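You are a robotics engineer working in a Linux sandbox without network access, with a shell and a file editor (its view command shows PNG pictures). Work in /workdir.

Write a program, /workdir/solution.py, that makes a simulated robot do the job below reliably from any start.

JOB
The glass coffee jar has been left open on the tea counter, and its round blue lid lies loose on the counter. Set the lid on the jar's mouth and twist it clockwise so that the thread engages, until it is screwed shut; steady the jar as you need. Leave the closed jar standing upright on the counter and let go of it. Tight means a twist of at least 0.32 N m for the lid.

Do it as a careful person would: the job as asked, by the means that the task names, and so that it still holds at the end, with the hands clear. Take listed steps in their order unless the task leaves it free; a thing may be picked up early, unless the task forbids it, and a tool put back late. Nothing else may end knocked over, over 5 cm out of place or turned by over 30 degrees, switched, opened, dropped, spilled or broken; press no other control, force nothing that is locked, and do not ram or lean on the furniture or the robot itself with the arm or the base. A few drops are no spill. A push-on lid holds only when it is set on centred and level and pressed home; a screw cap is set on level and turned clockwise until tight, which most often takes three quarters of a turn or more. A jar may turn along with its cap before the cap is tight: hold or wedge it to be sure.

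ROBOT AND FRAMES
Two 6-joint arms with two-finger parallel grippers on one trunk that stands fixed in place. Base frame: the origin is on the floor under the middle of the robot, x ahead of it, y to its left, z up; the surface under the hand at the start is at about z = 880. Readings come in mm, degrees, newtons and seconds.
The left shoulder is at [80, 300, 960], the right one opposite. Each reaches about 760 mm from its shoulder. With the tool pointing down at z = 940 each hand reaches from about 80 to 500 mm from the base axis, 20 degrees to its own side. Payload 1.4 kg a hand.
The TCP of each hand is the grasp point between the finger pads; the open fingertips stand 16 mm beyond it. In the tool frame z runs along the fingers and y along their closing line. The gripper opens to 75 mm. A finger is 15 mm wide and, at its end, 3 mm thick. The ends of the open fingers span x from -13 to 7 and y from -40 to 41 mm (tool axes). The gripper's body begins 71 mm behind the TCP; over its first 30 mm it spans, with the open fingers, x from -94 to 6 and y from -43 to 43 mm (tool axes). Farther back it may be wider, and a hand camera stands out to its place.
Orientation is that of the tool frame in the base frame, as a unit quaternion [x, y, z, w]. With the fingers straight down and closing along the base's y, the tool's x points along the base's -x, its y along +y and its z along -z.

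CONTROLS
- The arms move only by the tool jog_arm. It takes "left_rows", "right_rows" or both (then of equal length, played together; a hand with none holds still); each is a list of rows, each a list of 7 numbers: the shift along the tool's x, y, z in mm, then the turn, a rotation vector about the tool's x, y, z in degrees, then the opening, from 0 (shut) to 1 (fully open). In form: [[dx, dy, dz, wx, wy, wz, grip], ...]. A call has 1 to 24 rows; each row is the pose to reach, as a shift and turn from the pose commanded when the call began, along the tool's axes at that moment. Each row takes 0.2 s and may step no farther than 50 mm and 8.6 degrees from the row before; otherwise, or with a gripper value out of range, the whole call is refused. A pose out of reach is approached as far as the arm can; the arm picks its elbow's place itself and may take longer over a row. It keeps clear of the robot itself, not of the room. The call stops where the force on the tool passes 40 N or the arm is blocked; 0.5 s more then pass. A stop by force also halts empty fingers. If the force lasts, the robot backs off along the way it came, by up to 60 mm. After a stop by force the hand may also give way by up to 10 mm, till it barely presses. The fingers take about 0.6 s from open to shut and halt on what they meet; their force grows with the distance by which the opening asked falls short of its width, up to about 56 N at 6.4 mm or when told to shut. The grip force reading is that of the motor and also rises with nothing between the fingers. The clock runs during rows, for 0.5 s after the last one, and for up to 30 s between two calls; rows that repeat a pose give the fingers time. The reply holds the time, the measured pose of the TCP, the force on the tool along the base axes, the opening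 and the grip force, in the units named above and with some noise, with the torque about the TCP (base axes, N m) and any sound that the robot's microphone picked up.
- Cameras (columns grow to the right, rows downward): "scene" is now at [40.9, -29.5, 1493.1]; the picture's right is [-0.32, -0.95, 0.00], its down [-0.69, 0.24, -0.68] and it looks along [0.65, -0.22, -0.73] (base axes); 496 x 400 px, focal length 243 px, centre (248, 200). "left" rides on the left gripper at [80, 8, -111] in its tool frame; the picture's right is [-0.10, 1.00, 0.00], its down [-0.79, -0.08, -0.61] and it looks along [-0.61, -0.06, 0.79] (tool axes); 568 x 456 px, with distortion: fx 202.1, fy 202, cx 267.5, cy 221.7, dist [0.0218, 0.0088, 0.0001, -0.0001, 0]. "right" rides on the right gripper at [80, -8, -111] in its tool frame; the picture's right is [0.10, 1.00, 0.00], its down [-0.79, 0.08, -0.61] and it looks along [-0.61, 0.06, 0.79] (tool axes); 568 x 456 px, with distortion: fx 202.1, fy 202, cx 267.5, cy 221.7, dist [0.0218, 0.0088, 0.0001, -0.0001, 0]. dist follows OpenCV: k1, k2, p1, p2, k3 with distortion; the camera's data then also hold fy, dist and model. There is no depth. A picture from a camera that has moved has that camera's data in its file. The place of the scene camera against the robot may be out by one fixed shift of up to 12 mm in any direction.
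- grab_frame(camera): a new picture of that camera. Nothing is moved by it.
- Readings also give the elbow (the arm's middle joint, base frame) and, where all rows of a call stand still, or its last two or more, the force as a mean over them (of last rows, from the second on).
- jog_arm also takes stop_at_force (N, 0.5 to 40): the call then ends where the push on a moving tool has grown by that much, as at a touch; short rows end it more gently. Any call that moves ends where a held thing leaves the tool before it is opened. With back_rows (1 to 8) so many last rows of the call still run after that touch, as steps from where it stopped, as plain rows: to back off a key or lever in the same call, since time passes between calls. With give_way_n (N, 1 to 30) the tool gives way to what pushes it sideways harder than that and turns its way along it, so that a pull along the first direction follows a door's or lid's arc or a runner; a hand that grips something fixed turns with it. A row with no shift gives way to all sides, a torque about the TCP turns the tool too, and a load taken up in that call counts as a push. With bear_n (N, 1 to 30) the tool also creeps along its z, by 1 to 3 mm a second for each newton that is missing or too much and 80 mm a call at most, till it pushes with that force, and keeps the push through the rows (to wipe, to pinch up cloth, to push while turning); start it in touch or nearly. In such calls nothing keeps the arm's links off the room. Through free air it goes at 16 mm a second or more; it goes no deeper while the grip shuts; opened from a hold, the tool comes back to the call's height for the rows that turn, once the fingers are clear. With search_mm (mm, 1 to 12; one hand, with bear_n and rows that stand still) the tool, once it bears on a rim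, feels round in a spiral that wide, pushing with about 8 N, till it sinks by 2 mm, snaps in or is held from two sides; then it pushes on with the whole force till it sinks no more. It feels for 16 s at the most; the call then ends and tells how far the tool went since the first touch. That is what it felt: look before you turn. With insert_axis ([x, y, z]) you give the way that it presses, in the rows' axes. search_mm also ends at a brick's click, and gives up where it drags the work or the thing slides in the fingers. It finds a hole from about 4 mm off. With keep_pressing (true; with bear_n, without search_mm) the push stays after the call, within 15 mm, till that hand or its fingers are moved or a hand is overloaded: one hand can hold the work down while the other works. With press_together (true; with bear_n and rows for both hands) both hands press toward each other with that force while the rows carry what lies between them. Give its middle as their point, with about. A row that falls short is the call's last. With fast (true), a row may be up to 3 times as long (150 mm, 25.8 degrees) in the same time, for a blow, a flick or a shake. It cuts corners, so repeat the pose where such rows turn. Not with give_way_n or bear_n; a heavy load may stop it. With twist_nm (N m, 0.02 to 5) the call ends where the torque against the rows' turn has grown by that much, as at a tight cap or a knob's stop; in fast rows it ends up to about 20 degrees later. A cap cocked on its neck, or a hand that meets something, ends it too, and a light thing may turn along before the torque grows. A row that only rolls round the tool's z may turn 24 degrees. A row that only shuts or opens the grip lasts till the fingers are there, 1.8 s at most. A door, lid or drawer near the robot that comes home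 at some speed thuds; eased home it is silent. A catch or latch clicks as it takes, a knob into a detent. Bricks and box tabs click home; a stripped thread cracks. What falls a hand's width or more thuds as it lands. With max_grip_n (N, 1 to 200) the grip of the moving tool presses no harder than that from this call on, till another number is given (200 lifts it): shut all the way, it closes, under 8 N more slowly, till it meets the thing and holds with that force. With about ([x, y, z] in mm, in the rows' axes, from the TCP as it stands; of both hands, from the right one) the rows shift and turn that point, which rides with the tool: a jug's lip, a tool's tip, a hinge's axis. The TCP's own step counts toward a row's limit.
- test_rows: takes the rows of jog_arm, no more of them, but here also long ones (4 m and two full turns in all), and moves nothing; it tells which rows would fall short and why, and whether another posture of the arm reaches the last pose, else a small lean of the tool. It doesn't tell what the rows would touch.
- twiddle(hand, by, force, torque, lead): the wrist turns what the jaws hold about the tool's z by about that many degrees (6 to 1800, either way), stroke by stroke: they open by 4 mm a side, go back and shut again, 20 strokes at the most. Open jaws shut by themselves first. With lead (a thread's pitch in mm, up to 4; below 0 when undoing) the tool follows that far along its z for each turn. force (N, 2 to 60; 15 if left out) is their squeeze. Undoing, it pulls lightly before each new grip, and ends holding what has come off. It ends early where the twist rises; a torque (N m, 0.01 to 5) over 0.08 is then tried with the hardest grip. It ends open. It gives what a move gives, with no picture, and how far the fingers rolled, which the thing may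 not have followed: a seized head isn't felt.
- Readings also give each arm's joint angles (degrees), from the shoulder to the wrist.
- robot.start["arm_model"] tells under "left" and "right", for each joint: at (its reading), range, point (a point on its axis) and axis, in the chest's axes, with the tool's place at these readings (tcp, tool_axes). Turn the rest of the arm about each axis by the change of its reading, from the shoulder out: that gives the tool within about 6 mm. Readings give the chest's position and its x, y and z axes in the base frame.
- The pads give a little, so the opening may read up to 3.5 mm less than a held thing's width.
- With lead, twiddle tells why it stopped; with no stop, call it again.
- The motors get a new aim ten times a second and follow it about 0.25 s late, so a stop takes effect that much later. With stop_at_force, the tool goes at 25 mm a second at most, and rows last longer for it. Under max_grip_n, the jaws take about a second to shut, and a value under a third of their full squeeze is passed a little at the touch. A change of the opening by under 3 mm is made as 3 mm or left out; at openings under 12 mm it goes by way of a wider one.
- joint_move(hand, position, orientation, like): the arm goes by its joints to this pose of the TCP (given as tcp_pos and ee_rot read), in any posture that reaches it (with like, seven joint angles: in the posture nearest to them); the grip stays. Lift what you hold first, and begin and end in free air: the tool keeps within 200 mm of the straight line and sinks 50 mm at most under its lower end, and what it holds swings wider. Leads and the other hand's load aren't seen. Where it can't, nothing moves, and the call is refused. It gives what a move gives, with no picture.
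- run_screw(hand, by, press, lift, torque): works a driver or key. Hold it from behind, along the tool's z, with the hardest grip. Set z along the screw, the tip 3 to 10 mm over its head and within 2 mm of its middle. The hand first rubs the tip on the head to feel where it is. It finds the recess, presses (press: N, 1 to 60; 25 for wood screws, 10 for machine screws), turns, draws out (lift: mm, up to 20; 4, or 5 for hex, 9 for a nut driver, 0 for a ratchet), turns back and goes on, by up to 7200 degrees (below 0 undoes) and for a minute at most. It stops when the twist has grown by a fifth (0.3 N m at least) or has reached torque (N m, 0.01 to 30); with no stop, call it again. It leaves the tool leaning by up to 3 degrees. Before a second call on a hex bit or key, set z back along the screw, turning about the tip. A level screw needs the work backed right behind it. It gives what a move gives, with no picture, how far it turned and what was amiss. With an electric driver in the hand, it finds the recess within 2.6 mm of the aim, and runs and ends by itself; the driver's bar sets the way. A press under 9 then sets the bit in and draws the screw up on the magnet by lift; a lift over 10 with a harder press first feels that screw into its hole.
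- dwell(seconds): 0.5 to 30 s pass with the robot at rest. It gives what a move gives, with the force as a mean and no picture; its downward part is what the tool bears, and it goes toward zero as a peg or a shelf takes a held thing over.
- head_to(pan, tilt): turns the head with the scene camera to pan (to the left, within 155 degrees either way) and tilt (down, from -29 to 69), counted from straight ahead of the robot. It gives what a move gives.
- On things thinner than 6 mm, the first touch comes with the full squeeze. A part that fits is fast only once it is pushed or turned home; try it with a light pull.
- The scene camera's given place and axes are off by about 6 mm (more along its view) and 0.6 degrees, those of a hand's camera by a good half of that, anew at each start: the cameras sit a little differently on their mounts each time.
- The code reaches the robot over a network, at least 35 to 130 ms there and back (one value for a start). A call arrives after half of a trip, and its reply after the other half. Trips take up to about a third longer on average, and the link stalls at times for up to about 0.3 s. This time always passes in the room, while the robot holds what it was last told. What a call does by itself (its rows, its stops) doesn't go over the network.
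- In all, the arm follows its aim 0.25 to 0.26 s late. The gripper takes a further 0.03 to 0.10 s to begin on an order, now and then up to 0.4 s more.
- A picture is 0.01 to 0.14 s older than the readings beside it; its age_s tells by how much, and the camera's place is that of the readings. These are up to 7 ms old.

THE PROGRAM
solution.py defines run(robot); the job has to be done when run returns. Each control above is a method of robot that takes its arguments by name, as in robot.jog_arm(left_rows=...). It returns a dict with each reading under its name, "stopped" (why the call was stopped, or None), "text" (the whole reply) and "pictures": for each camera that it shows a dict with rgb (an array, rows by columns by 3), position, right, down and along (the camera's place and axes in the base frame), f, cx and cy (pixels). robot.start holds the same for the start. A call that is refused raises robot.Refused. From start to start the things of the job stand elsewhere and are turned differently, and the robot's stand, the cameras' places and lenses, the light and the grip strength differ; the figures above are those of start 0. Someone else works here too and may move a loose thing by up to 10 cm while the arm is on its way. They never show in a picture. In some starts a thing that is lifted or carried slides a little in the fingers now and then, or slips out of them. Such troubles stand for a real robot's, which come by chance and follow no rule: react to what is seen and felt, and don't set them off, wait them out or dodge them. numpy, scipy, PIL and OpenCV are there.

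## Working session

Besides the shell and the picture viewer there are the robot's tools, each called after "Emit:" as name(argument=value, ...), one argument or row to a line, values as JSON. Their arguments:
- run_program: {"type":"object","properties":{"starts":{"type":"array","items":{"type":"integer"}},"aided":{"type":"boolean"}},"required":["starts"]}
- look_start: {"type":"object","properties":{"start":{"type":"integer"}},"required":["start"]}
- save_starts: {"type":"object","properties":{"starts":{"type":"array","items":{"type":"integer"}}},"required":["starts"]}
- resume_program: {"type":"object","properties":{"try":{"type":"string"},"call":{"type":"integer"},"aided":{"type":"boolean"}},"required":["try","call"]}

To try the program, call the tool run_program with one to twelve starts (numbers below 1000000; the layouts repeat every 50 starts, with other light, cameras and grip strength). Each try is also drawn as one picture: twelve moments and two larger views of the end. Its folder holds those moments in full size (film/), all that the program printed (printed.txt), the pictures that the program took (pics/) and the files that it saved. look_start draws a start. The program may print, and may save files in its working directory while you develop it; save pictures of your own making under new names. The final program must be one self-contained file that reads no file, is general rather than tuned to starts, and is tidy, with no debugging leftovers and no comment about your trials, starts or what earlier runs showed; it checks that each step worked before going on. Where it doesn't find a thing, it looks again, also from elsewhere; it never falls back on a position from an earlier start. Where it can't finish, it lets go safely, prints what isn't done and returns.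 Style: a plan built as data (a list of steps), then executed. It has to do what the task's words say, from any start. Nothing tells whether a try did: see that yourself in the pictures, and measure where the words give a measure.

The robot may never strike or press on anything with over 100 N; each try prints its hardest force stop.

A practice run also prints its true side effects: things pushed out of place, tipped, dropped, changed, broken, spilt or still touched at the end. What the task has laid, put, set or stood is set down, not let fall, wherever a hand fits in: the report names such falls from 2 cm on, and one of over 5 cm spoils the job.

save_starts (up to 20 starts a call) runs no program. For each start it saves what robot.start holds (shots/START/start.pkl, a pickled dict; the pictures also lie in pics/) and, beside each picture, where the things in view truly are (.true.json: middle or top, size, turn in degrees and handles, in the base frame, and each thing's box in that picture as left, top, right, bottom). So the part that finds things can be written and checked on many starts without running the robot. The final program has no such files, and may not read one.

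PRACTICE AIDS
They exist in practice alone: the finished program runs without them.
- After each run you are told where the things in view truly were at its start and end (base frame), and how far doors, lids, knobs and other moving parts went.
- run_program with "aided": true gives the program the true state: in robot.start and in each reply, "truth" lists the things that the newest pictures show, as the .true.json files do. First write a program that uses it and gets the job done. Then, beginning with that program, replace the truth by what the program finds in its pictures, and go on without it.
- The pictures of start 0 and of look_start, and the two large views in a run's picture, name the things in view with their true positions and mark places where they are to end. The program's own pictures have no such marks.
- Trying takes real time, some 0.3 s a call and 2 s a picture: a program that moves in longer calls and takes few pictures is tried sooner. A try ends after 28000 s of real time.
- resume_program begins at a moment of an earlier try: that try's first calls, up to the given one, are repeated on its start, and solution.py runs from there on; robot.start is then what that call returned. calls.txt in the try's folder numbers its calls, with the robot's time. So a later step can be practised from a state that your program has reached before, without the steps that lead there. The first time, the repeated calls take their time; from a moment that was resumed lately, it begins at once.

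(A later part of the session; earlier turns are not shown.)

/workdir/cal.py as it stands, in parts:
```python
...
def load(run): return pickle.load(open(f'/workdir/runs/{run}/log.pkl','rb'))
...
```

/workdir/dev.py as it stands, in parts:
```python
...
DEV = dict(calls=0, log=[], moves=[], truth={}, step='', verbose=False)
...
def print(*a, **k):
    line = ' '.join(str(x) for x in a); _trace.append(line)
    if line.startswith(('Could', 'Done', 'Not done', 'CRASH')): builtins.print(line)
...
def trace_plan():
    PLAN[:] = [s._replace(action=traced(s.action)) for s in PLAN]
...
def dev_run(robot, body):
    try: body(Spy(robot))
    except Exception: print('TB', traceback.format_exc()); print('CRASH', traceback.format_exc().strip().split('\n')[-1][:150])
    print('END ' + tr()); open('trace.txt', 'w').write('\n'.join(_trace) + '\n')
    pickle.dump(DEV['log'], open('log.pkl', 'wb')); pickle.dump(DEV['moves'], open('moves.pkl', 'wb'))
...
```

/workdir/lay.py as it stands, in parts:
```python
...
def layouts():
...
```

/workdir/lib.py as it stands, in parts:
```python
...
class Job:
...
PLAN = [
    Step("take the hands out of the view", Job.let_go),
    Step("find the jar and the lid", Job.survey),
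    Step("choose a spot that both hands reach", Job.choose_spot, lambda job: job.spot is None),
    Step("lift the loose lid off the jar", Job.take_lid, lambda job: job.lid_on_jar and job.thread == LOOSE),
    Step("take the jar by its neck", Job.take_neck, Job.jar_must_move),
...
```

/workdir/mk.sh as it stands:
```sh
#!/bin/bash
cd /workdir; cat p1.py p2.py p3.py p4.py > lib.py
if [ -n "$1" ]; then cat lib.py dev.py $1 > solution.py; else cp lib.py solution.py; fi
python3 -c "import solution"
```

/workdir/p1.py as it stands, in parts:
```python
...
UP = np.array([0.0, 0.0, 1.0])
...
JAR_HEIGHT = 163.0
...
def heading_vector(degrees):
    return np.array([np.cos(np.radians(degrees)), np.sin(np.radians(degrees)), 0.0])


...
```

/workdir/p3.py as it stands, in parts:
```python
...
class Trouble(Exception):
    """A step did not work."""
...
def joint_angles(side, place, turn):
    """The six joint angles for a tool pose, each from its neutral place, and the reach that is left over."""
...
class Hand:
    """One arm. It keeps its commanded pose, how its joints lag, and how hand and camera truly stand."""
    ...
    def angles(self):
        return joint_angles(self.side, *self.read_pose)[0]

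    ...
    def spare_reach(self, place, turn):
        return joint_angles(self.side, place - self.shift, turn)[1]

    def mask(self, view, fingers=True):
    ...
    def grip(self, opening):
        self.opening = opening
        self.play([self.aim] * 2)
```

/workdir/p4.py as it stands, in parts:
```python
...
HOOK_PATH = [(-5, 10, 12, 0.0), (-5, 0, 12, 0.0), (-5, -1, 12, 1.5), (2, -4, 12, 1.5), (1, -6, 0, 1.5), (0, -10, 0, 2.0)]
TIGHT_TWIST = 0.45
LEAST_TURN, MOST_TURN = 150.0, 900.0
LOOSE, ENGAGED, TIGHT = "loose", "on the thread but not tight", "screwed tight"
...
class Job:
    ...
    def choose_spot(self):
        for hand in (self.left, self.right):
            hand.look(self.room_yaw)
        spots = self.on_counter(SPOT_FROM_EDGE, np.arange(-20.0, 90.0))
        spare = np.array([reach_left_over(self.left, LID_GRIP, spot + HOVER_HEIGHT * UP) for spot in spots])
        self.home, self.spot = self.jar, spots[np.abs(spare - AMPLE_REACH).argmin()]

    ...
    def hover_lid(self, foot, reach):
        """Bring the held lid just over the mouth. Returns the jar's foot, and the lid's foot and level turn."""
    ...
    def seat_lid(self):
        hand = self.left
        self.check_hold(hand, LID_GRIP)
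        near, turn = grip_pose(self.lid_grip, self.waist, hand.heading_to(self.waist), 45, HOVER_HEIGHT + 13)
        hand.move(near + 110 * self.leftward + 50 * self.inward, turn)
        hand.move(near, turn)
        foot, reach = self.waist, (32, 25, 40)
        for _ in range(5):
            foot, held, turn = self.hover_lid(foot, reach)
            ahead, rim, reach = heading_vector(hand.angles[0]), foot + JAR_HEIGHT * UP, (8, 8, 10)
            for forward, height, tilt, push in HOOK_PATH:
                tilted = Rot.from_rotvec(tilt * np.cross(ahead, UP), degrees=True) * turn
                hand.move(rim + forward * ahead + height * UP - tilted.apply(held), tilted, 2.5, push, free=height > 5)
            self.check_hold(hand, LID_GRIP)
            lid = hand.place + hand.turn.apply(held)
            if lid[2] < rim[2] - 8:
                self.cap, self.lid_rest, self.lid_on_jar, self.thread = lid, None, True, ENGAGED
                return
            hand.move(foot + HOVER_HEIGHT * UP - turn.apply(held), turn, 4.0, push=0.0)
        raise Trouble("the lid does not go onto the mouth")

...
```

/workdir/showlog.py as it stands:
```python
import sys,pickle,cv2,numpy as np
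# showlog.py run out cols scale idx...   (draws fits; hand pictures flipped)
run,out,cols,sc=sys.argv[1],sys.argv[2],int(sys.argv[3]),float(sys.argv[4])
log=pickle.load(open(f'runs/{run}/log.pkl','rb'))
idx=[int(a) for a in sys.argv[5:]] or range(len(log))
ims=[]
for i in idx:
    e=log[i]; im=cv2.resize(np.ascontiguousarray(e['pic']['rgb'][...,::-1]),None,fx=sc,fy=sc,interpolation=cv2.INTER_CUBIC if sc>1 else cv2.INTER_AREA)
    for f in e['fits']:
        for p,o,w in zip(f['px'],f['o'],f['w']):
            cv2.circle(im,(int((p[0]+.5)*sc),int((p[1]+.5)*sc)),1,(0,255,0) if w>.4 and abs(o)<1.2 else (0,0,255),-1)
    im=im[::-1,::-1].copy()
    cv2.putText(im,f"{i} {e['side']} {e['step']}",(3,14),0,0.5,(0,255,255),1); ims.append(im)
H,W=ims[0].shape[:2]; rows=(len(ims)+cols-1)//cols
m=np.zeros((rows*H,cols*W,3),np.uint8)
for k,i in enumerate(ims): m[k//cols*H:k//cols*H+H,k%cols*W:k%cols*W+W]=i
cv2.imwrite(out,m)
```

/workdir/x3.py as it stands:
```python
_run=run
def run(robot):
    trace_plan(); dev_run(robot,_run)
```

```bash
cd /workdir && cat > ed.py <<'E'
def sub(f,a,b,n=1):
    s=open(f).read(); assert s.count(a)==n,(f,a,s.count(a))
    open(f,'w').write(s.replace(a,b))
E
python3 - <<'E'
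from ed import sub
sub('p3.py','        return joint_angles(self.side, place - self.shift, turn)[1]\n','        return min(joint_angles(self.side, at, turn)[1] for at in (place, place - self.shift))\n')
sub('p4.py','np.arange(-20.0, 90.0)','np.arange(-20.0, 115.0)')
sub('p4.py','''        for _ in range(5):
            foot, held, turn = self.hover_lid(foot, reach)
            ahead, rim, reach = heading_vector(hand.angles[0]), foot + JAR_HEIGHT * UP, (8, 8, 10)
''','''        for aside in HOOK_TRIES:
            foot, held, turn = self.hover_lid(foot, reach)
            ahead, reach = heading_vector(hand.angles[0]), (8, 8, 10)
            rim = foot + JAR_HEIGHT * UP + aside * np.cross(UP, ahead)
''')
sub('p4.py','TIGHT_TWIST = 0.45\n','HOOK_TRIES = (0, 0, 2, -2, 4, -4)  # how far to the left of the mouth\'s middle\nTIGHT_TWIST = 0.45\n')
sub('p4.py','foot, reach = self.waist, (32, 25, 40)','foot, reach = self.waist, (22, 18, 30)')
E
./mk.sh x3.py; python3 - <<'E'
from lay import *
L=layouts(); import collections
acc=collections.defaultdict(list)
for s,l in L.items():
    inward=heading_vector(l['yaw']); left=heading_vector(l['yaw']+90); edge=l['mw'][0]+26
    for n,t in l['T'].items():
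        c=np.array(t.get('centre',t.get('top'))); acc[n].append((c@inward-edge,c@left,c[2],edge))
for n,a in acc.items(): a=np.array(a); print(n,len(a),a.min(0).round(),a.max(0).round())
E
python3 showlog.py 026_start39 my/a.png 3 0.8 0 1 13 14 2>&1 | tail -1; grep -n "STEP seat" -A8 runs/026_start39/trace.txt | cut -c1-120 | head
```

```text
coffee jar 40 [  29. -271.  961.  444.] [ 94.  18. 961. 546.]
lid 40 [ 99.  36. 893. 444.] [113. 132. 893. 546.]
tea counter drawer 1 36 [ 197. -145.  710.  444.] [207. -47. 710. 532.]
microwave door 38 [ -26. -709. 1021.  444.] [ -26. -612. 1021.  546.]
kettle switch 30 [230. 518. 918. 444.] [250. 610. 918. 522.]
mug 4 [ 394. -145.  927.  444.] [400. 268. 927. 480.]
microwave turntable 2 [ 139. -675.  928.  501.] [ 139. -631.  928.  539.]
kitchen sponge 2 [ 405. -257.  900.  456.] [ 406. -252.  900.  459.]
113:STEP seat_lid
114-   mv 89 l 10 F p0.0 [ 530.6  140.7 1087.7] h-33 err [0.3 2.4 1.5] 0.7 Mz 0.05 -0.1 g 64.1 74.2 jar [520, 9, 961] y-
115-   mv 90 l 7 F p0.0 [ 473.8   29.7 1089.1] h-34 err [ 0.8 -1.4  2.9] 0.5 Mz -0.07 -0.04 g 63.6 74.2 jar [520, 9, 961
116-   fit 13 left 50 [ 474.1   29.7 1069.4   -0.1   -0.7] q 1.00 off [2.9 0.9 0.5] jar [520, 9, 961] y-100 t0 lid [470,
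117-   fit 13 left 141 [525.1   7.8 881.9] q 0.65 off [2.9 0.9 0.5] jar [520, 9, 961] y-100 t0 lid [470, 31, 1081] y-11 
118-   mv 92 l 10 F p0.0 [ 524.8    9.6 1076.7] h-34 err [-1.3  1.4 -0.5] 0.5 Mz 0.03 -0.09 g 63.6 74.2 jar [520, 9, 962
119-   fit 14 left 50 [ 524.5   10.2 1056.3    0.    -0.5] q 1.00 off [3.  0.8 0.8] jar [520, 9, 962] y-100 t0 lid [520,
120-   fit 14 left 141 [524.6   9.1 881.8] q 0.42 off [3.  0.8 0.8] jar [520, 9, 962] y-100 t0 lid [520, 10, 1068] y-10 
121-   mv 94 l 11 F p0.0 [ 518.4   13.5 1077. ] h-32 err [1.4 0.5 2.3] 0.7 Mz 0.03 -0.02 g 63.6 74.2 jar [520, 9, 961] y
```

View /workdir/runs/026_start39/film.png

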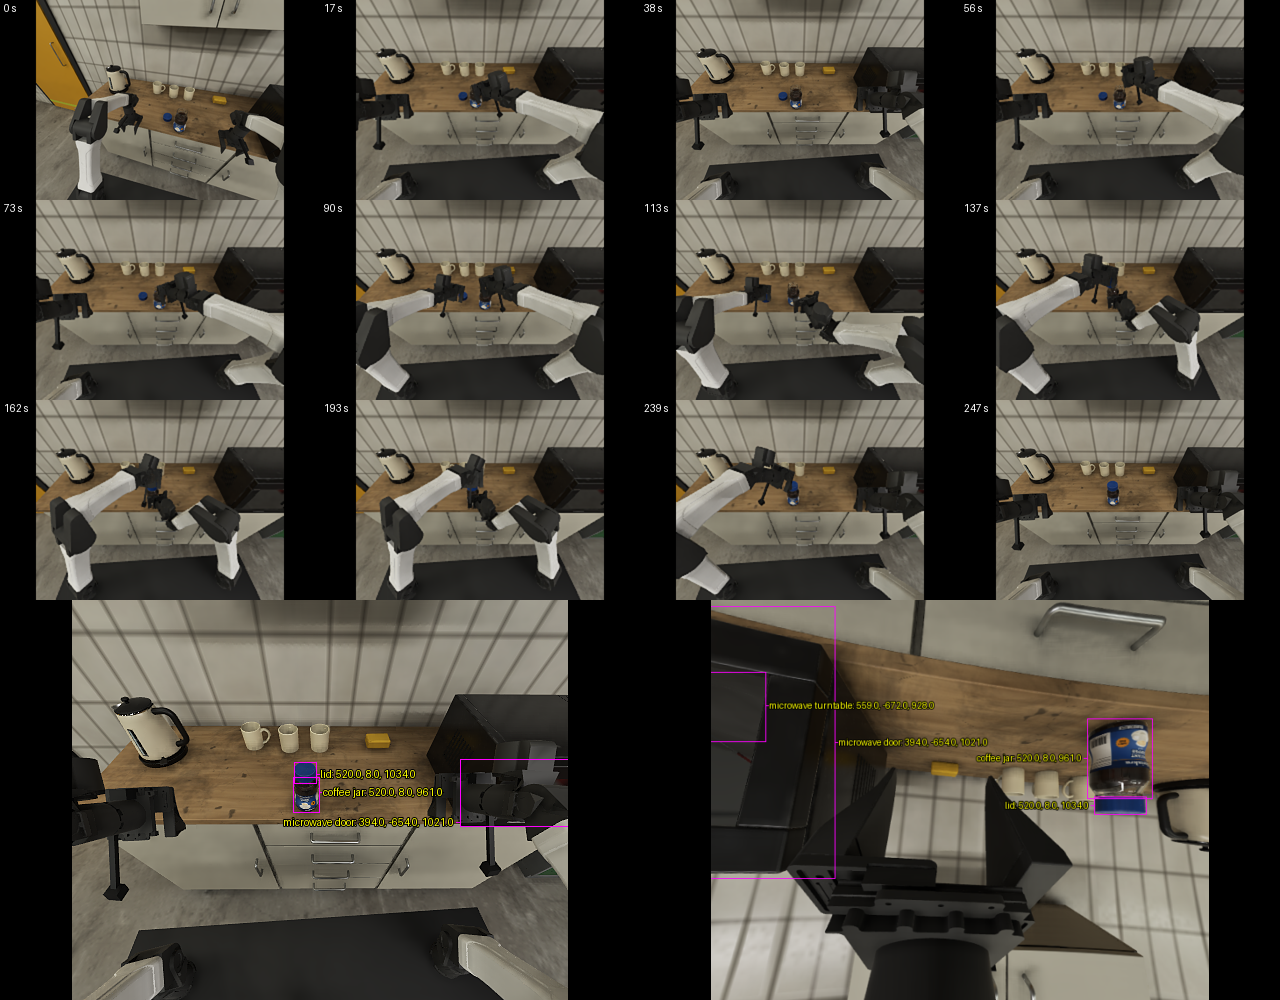

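Emit:
run_program(
  starts=[31,50,51,52,53,54,55,56,57,58,59,60],
  aided=true,
)

```text
start 31: the program ran to its end; ended at 281 s after 197 calls; force stops 0; side effects: none; picture: runs/027_start31/film.png
truly, at the start (base frame, mm): coffee jar middle [548.0, -144.0, 961.0], turned -121.0 degrees; lid middle [595.0, 46.0, 893.0], turned -4.0 degrees; tea counter drawer 1 middle [677.0, -141.0, 710.0], slid to 0.0 (shut 0.0, open 391.0); microwave door middle [407.0, -686.0, 1021.0], turned to 0.0 degrees (shut 0.0, open 100.0); kettle switch middle [765.0, 517.0, 918.0], turned to 0.0 degrees (shut 0.0, open 14.0)
truly, at the end (base frame, mm): coffee jar middle [541.0, -141.0, 961.0], turned -115.0 degrees; lid middle [541.0, -141.0, 1034.0], turned 40.0 degrees; microwave door middle [407.0, -686.0, 1021.0], turned to 0.0 degrees (shut 0.0, open 100.0)
truly, parts that move: tea counter drawer 1 slides from 0 (shut) to 391 (open) mm: 0 at the start, 0 to 0 on the way, 0 at the end; microwave door turns from 0 (shut) to 100 (open) degrees: 0 at the start, 0 to 0 on the way, 0 at the end; kettle switch turns from 0 (shut) to 14 (open) degrees: 0 at the start, 0 to 0 on the way, 0 at the end; tea counter drawer 2 slides from 0 (shut) to 391 (open) mm: -0 at the start, -0 to -0 on the way, -0 at the end; kettle lid turns from 0 (shut) to 82 (open) degrees: -0 at the start, -0 to -0 on the way, -0 at the end
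Could not stand the jar between the hands: stopped in row 12 (right hand): the held thing left the tool; the commanded pose is now the measured one.
Done: the lid is screwed tight and the jar stands on the counter.

start 50: the program ran to its end; ended at 198 s after 141 calls; force stops 0; side effects: none; picture: runs/027_start50/film.png
truly, at the start (base frame, mm): coffee jar middle [550.0, -88.0, 961.0], turned -63.0 degrees; lid middle [590.0, 23.0, 893.0], turned -7.0 degrees; tea counter drawer 1 middle [664.0, -167.0, 710.0], slid to 0.0 (shut 0.0, open 391.0); microwave door middle [371.0, -700.0, 1021.0], turned to 0.0 degrees (shut 0.0, open 100.0); kettle switch middle [780.0, 486.0, 918.0], turned to 0.0 degrees (shut 0.0, open 14.0); mug middle [849.0, -250.0, 927.0], turned -42.0 degrees
truly, at the end (base frame, mm): coffee jar middle [551.0, 46.0, 961.0], turned -51.0 degrees; lid middle [551.0, 46.0, 1034.0], turned 81.0 degrees; microwave door middle [371.0, -700.0, 1021.0], turned to 0.0 degrees (shut 0.0, open 100.0)
truly, parts that move: tea counter drawer 1 slides from 0 (shut) to 391 (open) mm: 0 at the start, 0 to 0 on the way, 0 at the end; microwave door turns from 0 (shut) to 100 (open) degrees: 0 at the start, 0 to 0 on the way, 0 at the end; kettle switch turns from 0 (shut) to 14 (open) degrees: 0 at the start, 0 to 0 on the way, 0 at the end; tea counter drawer 2 slides from 0 (shut) to 391 (open) mm: -0 at the start, -0 to -0 on the way, -0 at the end; kettle lid turns from 0 (shut) to 82 (open) degrees: -0 at the start, -0 to -0 on the way, -0 at the end
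Done: the lid is screwed tight and the jar stands on the counter.

start 51: the program ran to its end; ended at 247 s after 176 calls; force stops 0; side effects: none; picture: runs/027_start51/film.png
truly, at the start (base frame, mm): coffee jar middle [588.0, -52.0, 961.0], turned -170.0 degrees; lid middle [640.0, 64.0, 893.0], turned -3.0 degrees; microwave door middle [465.0, -672.0, 1021.0], turned to 0.0 degrees (shut 0.0, open 100.0); tea counter drawer 1 middle [725.0, -122.0, 710.0], slid to 0.0 (shut 0.0, open 391.0)
truly, at the end (base frame, mm): coffee jar middle [593.0, 76.0, 961.0], turned -160.0 degrees; lid middle [593.0, 76.0, 1034.0], turned 88.0 degrees; microwave door middle [465.0, -672.0, 1021.0], turned to 0.0 degrees (shut 0.0, open 100.0)
truly, parts that move: microwave door turns from 0 (shut) to 100 (open) degrees: 0 at the start, 0 to 0 on the way, 0 at the end; tea counter drawer 1 slides from 0 (shut) to 391 (open) mm: 0 at the start, 0 to 0 on the way, 0 at the end; tea counter drawer 2 slides from 0 (shut) to 391 (open) mm: -0 at the start, -0 to -0 on the way, -0 at the end; kettle switch turns from 0 (shut) to 14 (open) degrees: 0 at the start, 0 to 0 on the way, 0 at the end
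Could not stand the jar between the hands: stopped in row 17 (right hand): the held thing left the tool; the commanded pose is now the measured one.
Done: the lid is screwed tight and the jar stands on the counter.

start 52: the program ran to its end; ended at 268 s after 178 calls; force stops 0; side effects: none; picture: runs/027_start52/film.png
truly, at the start (base frame, mm): coffee jar middle [595.0, -164.0, 961.0], turned 165.0 degrees; lid middle [626.0, 117.0, 893.0], turned 2.0 degrees; microwave door middle [524.0, -632.0, 1021.0], turned to 0.0 degrees (shut 0.0, open 100.0); tea counter drawer 1 middle [729.0, -59.0, 710.0], slid to 0.0 (shut 0.0, open 391.0)
truly, at the end (base frame, mm): coffee jar middle [595.0, -164.0, 961.0], turned 168.0 degrees; lid middle [595.0, -164.0, 1034.0], turned 80.0 degrees; microwave door middle [524.0, -632.0, 1021.0], turned to 0.0 degrees (shut 0.0, open 100.0)
truly, parts that move: microwave door turns from 0 (shut) to 100 (open) degrees: 0 at the start, 0 to 0 on the way, 0 at the end; tea counter drawer 1 slides from 0 (shut) to 391 (open) mm: 0 at the start, 0 to 0 on the way, 0 at the end; tea counter drawer 2 slides from 0 (shut) to 391 (open) mm: -0 at the start, -0 to -0 on the way, -0 at the end; kettle switch turns from 0 (shut) to 14 (open) degrees: 0 at the start, 0 to 0 on the way, 0 at the end; kettle lid turns from 0 (shut) to 82 (open) degrees: -0 at the start, -0 to -0 on the way, -0 at the end
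Could not put the jar back where it stood: stopped in row 15 (right hand): the held thing left the tool; the commanded pose is now the measured one.
Done: the lid is screwed tight and the jar stands on the counter.

start 53: the program ran to its end; ended at 229 s after 151 calls; force stops 0; side effects: none; picture: runs/027_start53/film.png
truly, at the start (base frame, mm): coffee jar middle [553.0, -98.0, 961.0], turned 47.0 degrees; lid middle [594.0, 19.0, 893.0], turned -4.0 degrees; tea counter drawer 1 middle [677.0, -167.0, 710.0], slid to 0.0 (shut 0.0, open 391.0); kettle switch middle [759.0, 491.0, 918.0], turned to 0.0 degrees (shut 0.0, open 14.0); microwave door middle [413.0, -714.0, 1021.0], turned to 0.0 degrees (shut 0.0, open 100.0)
truly, at the end (base frame, mm): coffee jar middle [551.0, -98.0, 961.0], turned 40.0 degrees; lid middle [551.0, -98.0, 1034.0], turned 82.0 degrees; microwave door middle [413.0, -714.0, 1021.0], turned to 0.0 degrees (shut 0.0, open 100.0)
truly, parts that move: tea counter drawer 1 slides from 0 (shut) to 391 (open) mm: 0 at the start, 0 to 0 on the way, 0 at the end; kettle switch turns from 0 (shut) to 14 (open) degrees: 0 at the start, 0 to 0 on the way, 0 at the end; microwave door turns from 0 (shut) to 100 (open) degrees: 0 at the start, 0 to 0 on the way, 0 at the end; tea counter drawer 2 slides from 0 (shut) to 391 (open) mm: -0 at the start, -0 to -0 on the way, -0 at the end; kettle lid turns from 0 (shut) to 82 (open) degrees: -0 at the start, -0 to -0 on the way, -0 at the end
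Done: the lid is screwed tight and the jar stands on the counter.

start 54: the program ran to its end; ended at 279 s after 191 calls; force stops 0; side effects: none; picture: runs/027_start54/film.png
truly, at the start (base frame, mm): coffee jar middle [570.0, -154.0, 961.0], turned 14.0 degrees; lid middle [592.0, 127.0, 893.0], turned 3.0 degrees; microwave door middle [505.0, -624.0, 1021.0], turned to 0.0 degrees (shut 0.0, open 100.0); tea counter drawer 1 middle [698.0, -47.0, 710.0], slid to 0.0 (shut 0.0, open 391.0); kettle switch middle [696.0, 616.0, 918.0], turned to 0.0 degrees (shut 0.0, open 14.0)
truly, at the end (base frame, mm): coffee jar middle [558.0, 5.0, 961.0], turned 35.0 degrees; microwave door middle [505.0, -624.0, 1021.0], turned to 0.0 degrees (shut 0.0, open 100.0); lid middle [558.0, 5.0, 1034.0], turned 87.0 degrees
truly, parts that move: microwave door turns from 0 (shut) to 100 (open) degrees: 0 at the start, 0 to 0 on the way, 0 at the end; tea counter drawer 1 slides from 0 (shut) to 391 (open) mm: 0 at the start, 0 to 0 on the way, 0 at the end; kettle switch turns from 0 (shut) to 14 (open) degrees: 0 at the start, 0 to 0 on the way, 0 at the end; tea counter drawer 2 slides from 0 (shut) to 391 (open) mm: -0 at the start, -0 to -0 on the way, -0 at the end
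Could not stand the jar between the hands: stopped in row 2 (right hand): the held thing left the tool; the commanded pose is now the measured one.
Could not put the jar back where it stood: stopped in row 16 (right hand): the held thing left the tool; the commanded pose is now the measured one.
Done: the lid is screwed tight and the jar stands on the counter.

start 55: the program ran to its end; ended at 187 s after 130 calls; force stops 0; side effects: none; picture: runs/027_start55/film.png
truly, at the start (base frame, mm): coffee jar middle [600.0, -22.0, 961.0], turned 7.0 degrees; lid middle [632.0, 125.0, 893.0], turned 0.0 degrees; microwave door middle [504.0, -619.0, 1021.0], turned to 0.0 degrees (shut 0.0, open 100.0); microwave turntable middle [669.0, -627.0, 928.0], turned to 0.0 degrees (shut 0.0, open 90.0)
truly, at the end (base frame, mm): coffee jar middle [586.0, 116.0, 961.0], turned 18.0 degrees; lid middle [586.0, 116.0, 1034.0], turned 92.0 degrees; microwave door middle [504.0, -619.0, 1021.0], turned to 0.0 degrees (shut 0.0, open 100.0)
truly, parts that move: microwave door turns from 0 (shut) to 100 (open) degrees: 0 at the start, 0 to 0 on the way, 0 at the end; microwave turntable turns from 0 (shut) to 90 (open) degrees: 0 at the start, 0 to 0 on the way, 0 at the end; tea counter drawer 1 slides from 0 (shut) to 391 (open) mm: 0 at the start, 0 to 0 on the way, 0 at the end; tea counter drawer 2 slides from 0 (shut) to 391 (open) mm: -0 at the start, -0 to -0 on the way, -0 at the end; kettle switch turns from 0 (shut) to 14 (open) degrees: 0 at the start, 0 to 0 on the way, 0 at the end
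Done: the lid is screwed tight and the jar stands on the counter.

start 56: the program ran to its end; ended at 184 s after 127 calls; force stops 0; side effects: none; picture: runs/027_start56/film.png
truly, at the start (base frame, mm): coffee jar middle [500.0, -96.0, 961.0], turned -30.0 degrees; lid middle [552.0, 63.0, 893.0], turned 1.0 degrees; tea counter drawer 1 middle [650.0, -115.0, 710.0], slid to 0.0 (shut 0.0, open 391.0); kettle switch middle [680.0, 547.0, 918.0], turned to 0.0 degrees (shut 0.0, open 14.0); microwave door middle [430.0, -682.0, 1021.0], turned to 0.0 degrees (shut 0.0, open 100.0); mug middle [840.0, 229.0, 927.0], turned -86.0 degrees
truly, at the end (base frame, mm): coffee jar middle [510.0, 0.0, 961.0], turned -22.0 degrees; microwave door middle [430.0, -682.0, 1021.0], turned to 0.0 degrees (shut 0.0, open 100.0); lid middle [510.0, 0.0, 1034.0], turned 87.0 degrees; kettle switch middle [680.0, 547.0, 918.0], turned to 0.0 degrees (shut 0.0, open 14.0)
truly, parts that move: tea counter drawer 1 slides from 0 (shut) to 391 (open) mm: 0 at the start, 0 to 0 on the way, 0 at the end; kettle switch turns from 0 (shut) to 14 (open) degrees: 0 at the start, 0 to 0 on the way, 0 at the end; microwave door turns from 0 (shut) to 100 (open) degrees: 0 at the start, 0 to 0 on the way, 0 at the end; tea counter drawer 2 slides from 0 (shut) to 391 (open) mm: -0 at the start, -0 to -0 on the way, -0 at the end
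Done: the lid is screwed tight and the jar stands on the counter.

start 57: the program ran to its end; ended at 183 s after 135 calls; force stops 0; side effects: none; picture: runs/027_start57/film.png
truly, at the start (base frame, mm): coffee jar middle [535.0, -28.0, 961.0], turned -122.0 degrees; lid middle [561.0, 141.0, 893.0], turned 6.0 degrees; microwave door middle [509.0, -613.0, 1021.0], turned to 0.0 degrees (shut 0.0, open 100.0); kettle switch middle [643.0, 634.0, 918.0], turned to 0.0 degrees (shut 0.0, open 14.0); tea counter drawer 1 middle [675.0, -28.0, 710.0], slid to 0.0 (shut 0.0, open 391.0); mug middle [829.0, 358.0, 927.0], turned -81.0 degrees; mug middle [844.0, 220.0, 927.0], turned 3.0 degrees
truly, at the end (base frame, mm): coffee jar middle [531.0, 49.0, 961.0], turned -114.0 degrees; microwave door middle [509.0, -613.0, 1021.0], turned to 0.0 degrees (shut 0.0, open 100.0); lid middle [531.0, 49.0, 1034.0], turned 90.0 degrees
truly, parts that move: microwave door turns from 0 (shut) to 100 (open) degrees: 0 at the start, 0 to 0 on the way, 0 at the end; kettle switch turns from 0 (shut) to 14 (open) degrees: 0 at the start, 0 to 0 on the way, 0 at the end; tea counter drawer 1 slides from 0 (shut) to 391 (open) mm: 0 at the start, 0 to 0 on the way, 0 at the end; tea counter drawer 2 slides from 0 (shut) to 391 (open) mm: -0 at the start, -0 to -0 on the way, -0 at the end
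Done: the lid is screwed tight and the jar stands on the counter.

start 58: the program ran to its end; ended at 233 s after 151 calls; force stops 0; side effects: none; picture: runs/027_start58/film.png
truly, at the start (base frame, mm): coffee jar middle [508.0, -269.0, 961.0], turned -159.0 degrees; lid middle [596.0, 17.0, 893.0], turned -6.0 degrees; kettle switch middle [777.0, 483.0, 918.0], turned to 0.0 degrees (shut 0.0, open 14.0); tea counter drawer 1 middle [673.0, -172.0, 710.0], slid to 0.0 (shut 0.0, open 391.0); microwave door middle [390.0, -710.0, 1021.0], turned to 0.0 degrees (shut 0.0, open 100.0)
truly, at the end (base frame, mm): coffee jar middle [527.0, -266.0, 961.0], turned -159.0 degrees; lid middle [527.0, -266.0, 1033.0], turned 51.0 degrees; microwave door middle [390.0, -710.0, 1021.0], turned to 0.0 degrees (shut 0.0, open 100.0)
truly, parts that move: kettle switch turns from 0 (shut) to 14 (open) degrees: 0 at the start, 0 to 0 on the way, 0 at the end; tea counter drawer 1 slides from 0 (shut) to 391 (open) mm: 0 at the start, 0 to 0 on the way, 0 at the end; microwave door turns from 0 (shut) to 100 (open) degrees: 0 at the start, 0 to 0 on the way, 0 at the end; tea counter drawer 2 slides from 0 (shut) to 391 (open) mm: -0 at the start, -0 to -0 on the way, -0 at the end; kettle lid turns from 0 (shut) to 82 (open) degrees: -0 at the start, -0 to -0 on the way, -0 at the end
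Done: the lid is screwed tight and the jar stands on the counter.

start 59: the program ran to its end; ended at 209 s after 146 calls; force stops 0; side effects: none; picture: runs/027_start59/film.png
truly, at the start (base frame, mm): coffee jar middle [579.0, -143.0, 961.0], turned -166.0 degrees; lid middle [565.0, 110.0, 893.0], turned 7.0 degrees; microwave door middle [520.0, -645.0, 1021.0], turned to 0.0 degrees (shut 0.0, open 100.0); kettle switch middle [642.0, 604.0, 918.0], turned to 0.0 degrees (shut 0.0, open 14.0); tea counter drawer 1 middle [681.0, -58.0, 710.0], slid to 0.0 (shut 0.0, open 391.0)
truly, at the end (base frame, mm): coffee jar middle [559.0, -145.0, 961.0], turned -167.0 degrees; lid middle [559.0, -145.0, 1034.0], turned 71.0 degrees; microwave door middle [520.0, -645.0, 1021.0], turned to 0.0 degrees (shut 0.0, open 100.0); kettle switch middle [642.0, 604.0, 918.0], turned to 0.0 degrees (shut 0.0, open 14.0)
truly, parts that move: microwave door turns from 0 (shut) to 100 (open) degrees: 0 at the start, 0 to 0 on the way, 0 at the end; kettle switch turns from 0 (shut) to 14 (open) degrees: 0 at the start, 0 to 0 on the way, 0 at the end; tea counter drawer 1 slides from 0 (shut) to 391 (open) mm: 0 at the start, 0 to 0 on the way, 0 at the end; tea counter drawer 2 slides from 0 (shut) to 391 (open) mm: -0 at the start, -0 to -0 on the way, -0 at the end
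Done: the lid is screwed tight and the jar stands on the counter.

start 60: the program ran to its end; ended at 234 s after 150 calls; force stops 0; side effects: none; picture: runs/027_start60/film.png
truly, at the start (base frame, mm): coffee jar middle [595.0, -130.0, 961.0], turned 88.0 degrees; lid middle [617.0, 76.0, 893.0], turned 1.0 degrees; microwave door middle [493.0, -669.0, 1021.0], turned to 0.0 degrees (shut 0.0, open 100.0); tea counter drawer 1 middle [715.0, -103.0, 710.0], slid to 0.0 (shut 0.0, open 391.0); kettle switch middle [746.0, 560.0, 918.0], turned to 0.0 degrees (shut 0.0, open 14.0)
truly, at the end (base frame, mm): coffee jar middle [576.0, -130.0, 961.0], turned 90.0 degrees; lid middle [576.0, -130.0, 1034.0], turned 46.0 degrees; microwave door middle [493.0, -669.0, 1021.0], turned to 0.0 degrees (shut 0.0, open 100.0)
truly, parts that move: microwave door turns from 0 (shut) to 100 (open) degrees: 0 at the start, 0 to 0 on the way, 0 at the end; tea counter drawer 1 slides from 0 (shut) to 391 (open) mm: 0 at the start, 0 to 0 on the way, 0 at the end; kettle switch turns from 0 (shut) to 14 (open) degrees: 0 at the start, 0 to 0 on the way, 0 at the end; tea counter drawer 2 slides from 0 (shut) to 391 (open) mm: -0 at the start, -0 to -0 on the way, -0 at the end; kettle lid turns from 0 (shut) to 82 (open) degrees: -0 at the start, -0 to -0 on the way, -0 at the end
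Done: the lid is screwed tight and the jar stands on the counter.
```

```bash
cd /workdir && python3 summ.py 027 | grep -v "held thing"
```

```text
027_start31 OK t279 waist 74.1 pushed 2 looks 5 hooks 1 gapend 73.7 Tmax 0.58 seatz 1038 turned 299 (max 299) tilt 2 q tnJ 0.61 tlL 1.00 twJ 0.61 slL 0.92 slJ 0.48 tnJ 0.47
027_start50 OK t197 waist 73.3 pushed 2 looks 4 hooks 1 gapend 73.1 Tmax 0.55 seatz 1038 turned 271 (max 271) tilt 1 q tnJ 0.45 tlL 1.00 twJ 0.51 slL 0.96 slJ 0.36
027_start51 OK t246 waist 74.2 pushed 1 looks 4 hooks 1 gapend 74.0 Tmax 0.54 seatz 1037 turned 267 (max 267) tilt 1 q tnJ 0.49 tlL 1.00 twJ 0.59 slL 0.86 slJ 0.46
027_start52 OK t266 waist 72.8 pushed 1 looks 4 hooks 1 gapend 72.7 Tmax 0.56 seatz 1038 turned 263 (max 264) tilt 0 q tnJ 0.49 tlL 0.89 twJ 0.56 slL 0.86 slJ 0.47 tnJ 0.52
027_start53 OK t227 waist 73.5 pushed 1 looks 3 hooks 1 gapend 73.5 Tmax 0.55 seatz 1037 turned 264 (max 265) tilt 1 q tnJ 0.67 tlL 1.00 twJ 0.56 slL 0.92 slJ 0.38 tnJ 0.62
027_start54 OK t277 waist 73.1 pushed 1 looks 3 hooks 1 gapend 72.7 Tmax 0.54 seatz 1039 turned 268 (max 269) tilt 1 q tnJ 0.53 tlL 1.00 twJ 0.58 slL 0.96 slJ 0.51 tnJ 0.58
027_start55 OK t186 waist 73.3 pushed 0 looks 2 hooks 1 gapend 73.3 Tmax 0.54 seatz 1037 turned 264 (max 264) tilt 0 q tnJ 0.51 tlL 1.00 twJ 0.58 slL 0.94 slJ 0.44
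027_start56 OK t182 waist 72.6 pushed 2 looks 3 hooks 1 gapend 72.3 Tmax 0.56 seatz 1037 turned 264 (max 265) tilt 1 q tnJ 0.62 tlL 1.00 twJ 0.49 slL 1.00 slJ 0.52
027_start57 OK t181 waist 73.9 pushed 1 looks 6 hooks 1 gapend 73.9 Tmax 0.55 seatz 1036 turned 264 (max 264) tilt 0 q tnJ 0.63 tlL 1.00 twJ 0.48 slL 0.92 slJ 0.39
027_start58 OK t231 waist 73.9 pushed 1 looks 3 hooks 1 gapend 73.8 Tmax 0.77 seatz 1042 turned 275 (max 275) tilt 1 q tnJ 0.53 tlL 1.00 twJ 0.54 slL 0.92 slJ 0.27 tnJ 0.59
027_start59 OK t208 waist 73.7 pushed 2 looks 2 hooks 1 gapend 73.7 Tmax 0.55 seatz 1037 turned 270 (max 270) tilt 1 q tnJ 0.56 tlL 1.00 twJ 0.51 slL 0.90 slJ 0.48 tnJ 0.72
027_start60 OK t232 waist 73.6 pushed 0 looks 2 hooks 1 gapend 73.6 Tmax 0.55 seatz 1037 turned 298 (max 298) tilt 0 q tnJ 0.53 tlL 1.00 twJ 0.41 slL 0.88 slJ 0.47 tnJ 0.48
```

```bash
cd /workdir && python3 - <<'E'
from cal import *
for r in ('027_start58','027_start55','027_start60'):
    M=pickle.load(open(f'runs/{r}/moves.pkl','rb')); sc=[m for m in M if m['step']=='screw_lid']
    rel=np.unwrap([m['truth']['lid']['yaw']-m['truth']['coffee jar']['yaw'] for m in sc],period=360)
    print(r,' '.join('%d:%.2f/%.2f%s'%(rel[0]-x,m['rd']['left_moment'][2],-m['rd']['right_moment'][2],'o' if m['rd']['left_finger_gap']>70 else '') for x,m in list(zip(rel,sc))[-22:]))
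E
```

```text
027_start58 200:0.10/0.06 211:0.09/-0.04 222:0.12/0.02 234:0.13/0.09 244:0.18/0.11 244:0.09/-0.06 244:0.04/0.01o 244:-0.06/-0.00o 245:-0.03/0.03 247:0.25/0.14 254:0.30/0.13 257:0.39/0.24 260:0.50/0.37 262:0.48/0.36 265:0.55/0.35 268:0.60/0.39 268:0.16/0.15 268:0.03/-0.00o 268:0.05/0.01o 268:0.08/0.05 269:0.50/0.38 271:0.90/0.64
027_start55 200:0.06/-0.00 199:0.01/-0.00 200:0.00/0.09o 200:-0.06/0.11o 200:-0.08/0.02 203:0.13/-0.00 211:0.11/0.11 223:0.10/0.10 232:0.09/0.02 243:0.31/0.08 253:0.45/0.28 253:0.08/0.06 253:0.01/0.07o 253:-0.09/0.04o 253:-0.16/-0.16 255:0.42/0.28 258:0.60/0.44 258:0.15/0.20 258:0.03/0.02o 258:0.01/0.05o 258:0.03/0.09 260:0.64/0.44
027_start60 207:0.16/0.04 218:0.06/0.07 229:0.02/0.07 240:0.11/0.11 251:0.12/0.02 251:0.13/0.03 251:0.06/0.04o 251:-0.05/0.03o 250:-0.08/-0.05 254:0.10/0.03 262:0.09/0.05 273:0.12/0.11 283:0.37/0.22 286:0.40/0.28 288:0.41/0.28 290:0.59/0.40 290:0.19/0.22 290:0.00/0.01o 290:-0.06/0.07o 291:-0.20/-0.17 292:0.43/0.27 294:0.63/0.46
```

```bash
cd /workdir && cat > x20.py <<'E'
_run=run
SC=int(os.getcwd().split('start')[-1]) if 'start' in os.getcwd() else -1
ONCE=set()
def once(k):
    if k in ONCE: return False
    ONCE.add(k); return True
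def after(name,f):
    old=getattr(Job,name)
    def g(job,*a,**k):
        r=old(job,*a,**k); f(job); return r
    g.__name__=name; setattr(Job,name,g)
    PLAN[:]=[s._replace(action=g) if s.action is old else s for s in PLAN]
def shift(attr,d):
    def f(job):
        if once('s'): setattr(job,attr,getattr(job,attr)+np.r_[d,0])
    return f
def drop(job):
    if once('d'):
        job.left.grip(1.0); raise Trouble('test drop')
if SC==61: after('choose_spot',shift('lid',(0,70)))
if SC==62: after('choose_spot',shift('lid',(50,-60)))
if SC==63: after('choose_spot',shift('jar',(0,45)))
if SC==64: after('choose_spot',shift('jar',(0,-90)))
if SC==65:
    def f(job):
        if job.turned>90 and once('t'): raise Trouble('test')
    after('stroke',f)
if SC==66: after('hover_lid',drop)
if SC in(67,68):
    _lp=lid_patches; N=[0]
    def lid_patches(view):
        N[0]+=1
        return [(o,i*0,w) for o,i,w in _lp(view)] if N[0]<=(3 if SC==67 else 1) else _lp(view)
if SC==69: after('bring_jar',shift('jar',(0,60)))
if SC==70:
    _mv=Hand.move
    def move(self,*a,**k):
        _mv(self,*a,**k)
        if DEV['step']=='seat_lid' and once('d'): self.grip(1.0); raise Trouble('test drop')
    Hand.move=move
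if SC==71: PLAN[:]=[s._replace(needed=lambda job: once('r')) if s.action is Job.retake_lid else s for s in PLAN]
if SC==72: after('choose_spot',shift('jar',(90,0)))
def run(robot):
    trace_plan(); dev_run(robot,_run)
E
./mk.sh x20.py
```

```text
(no output)
```

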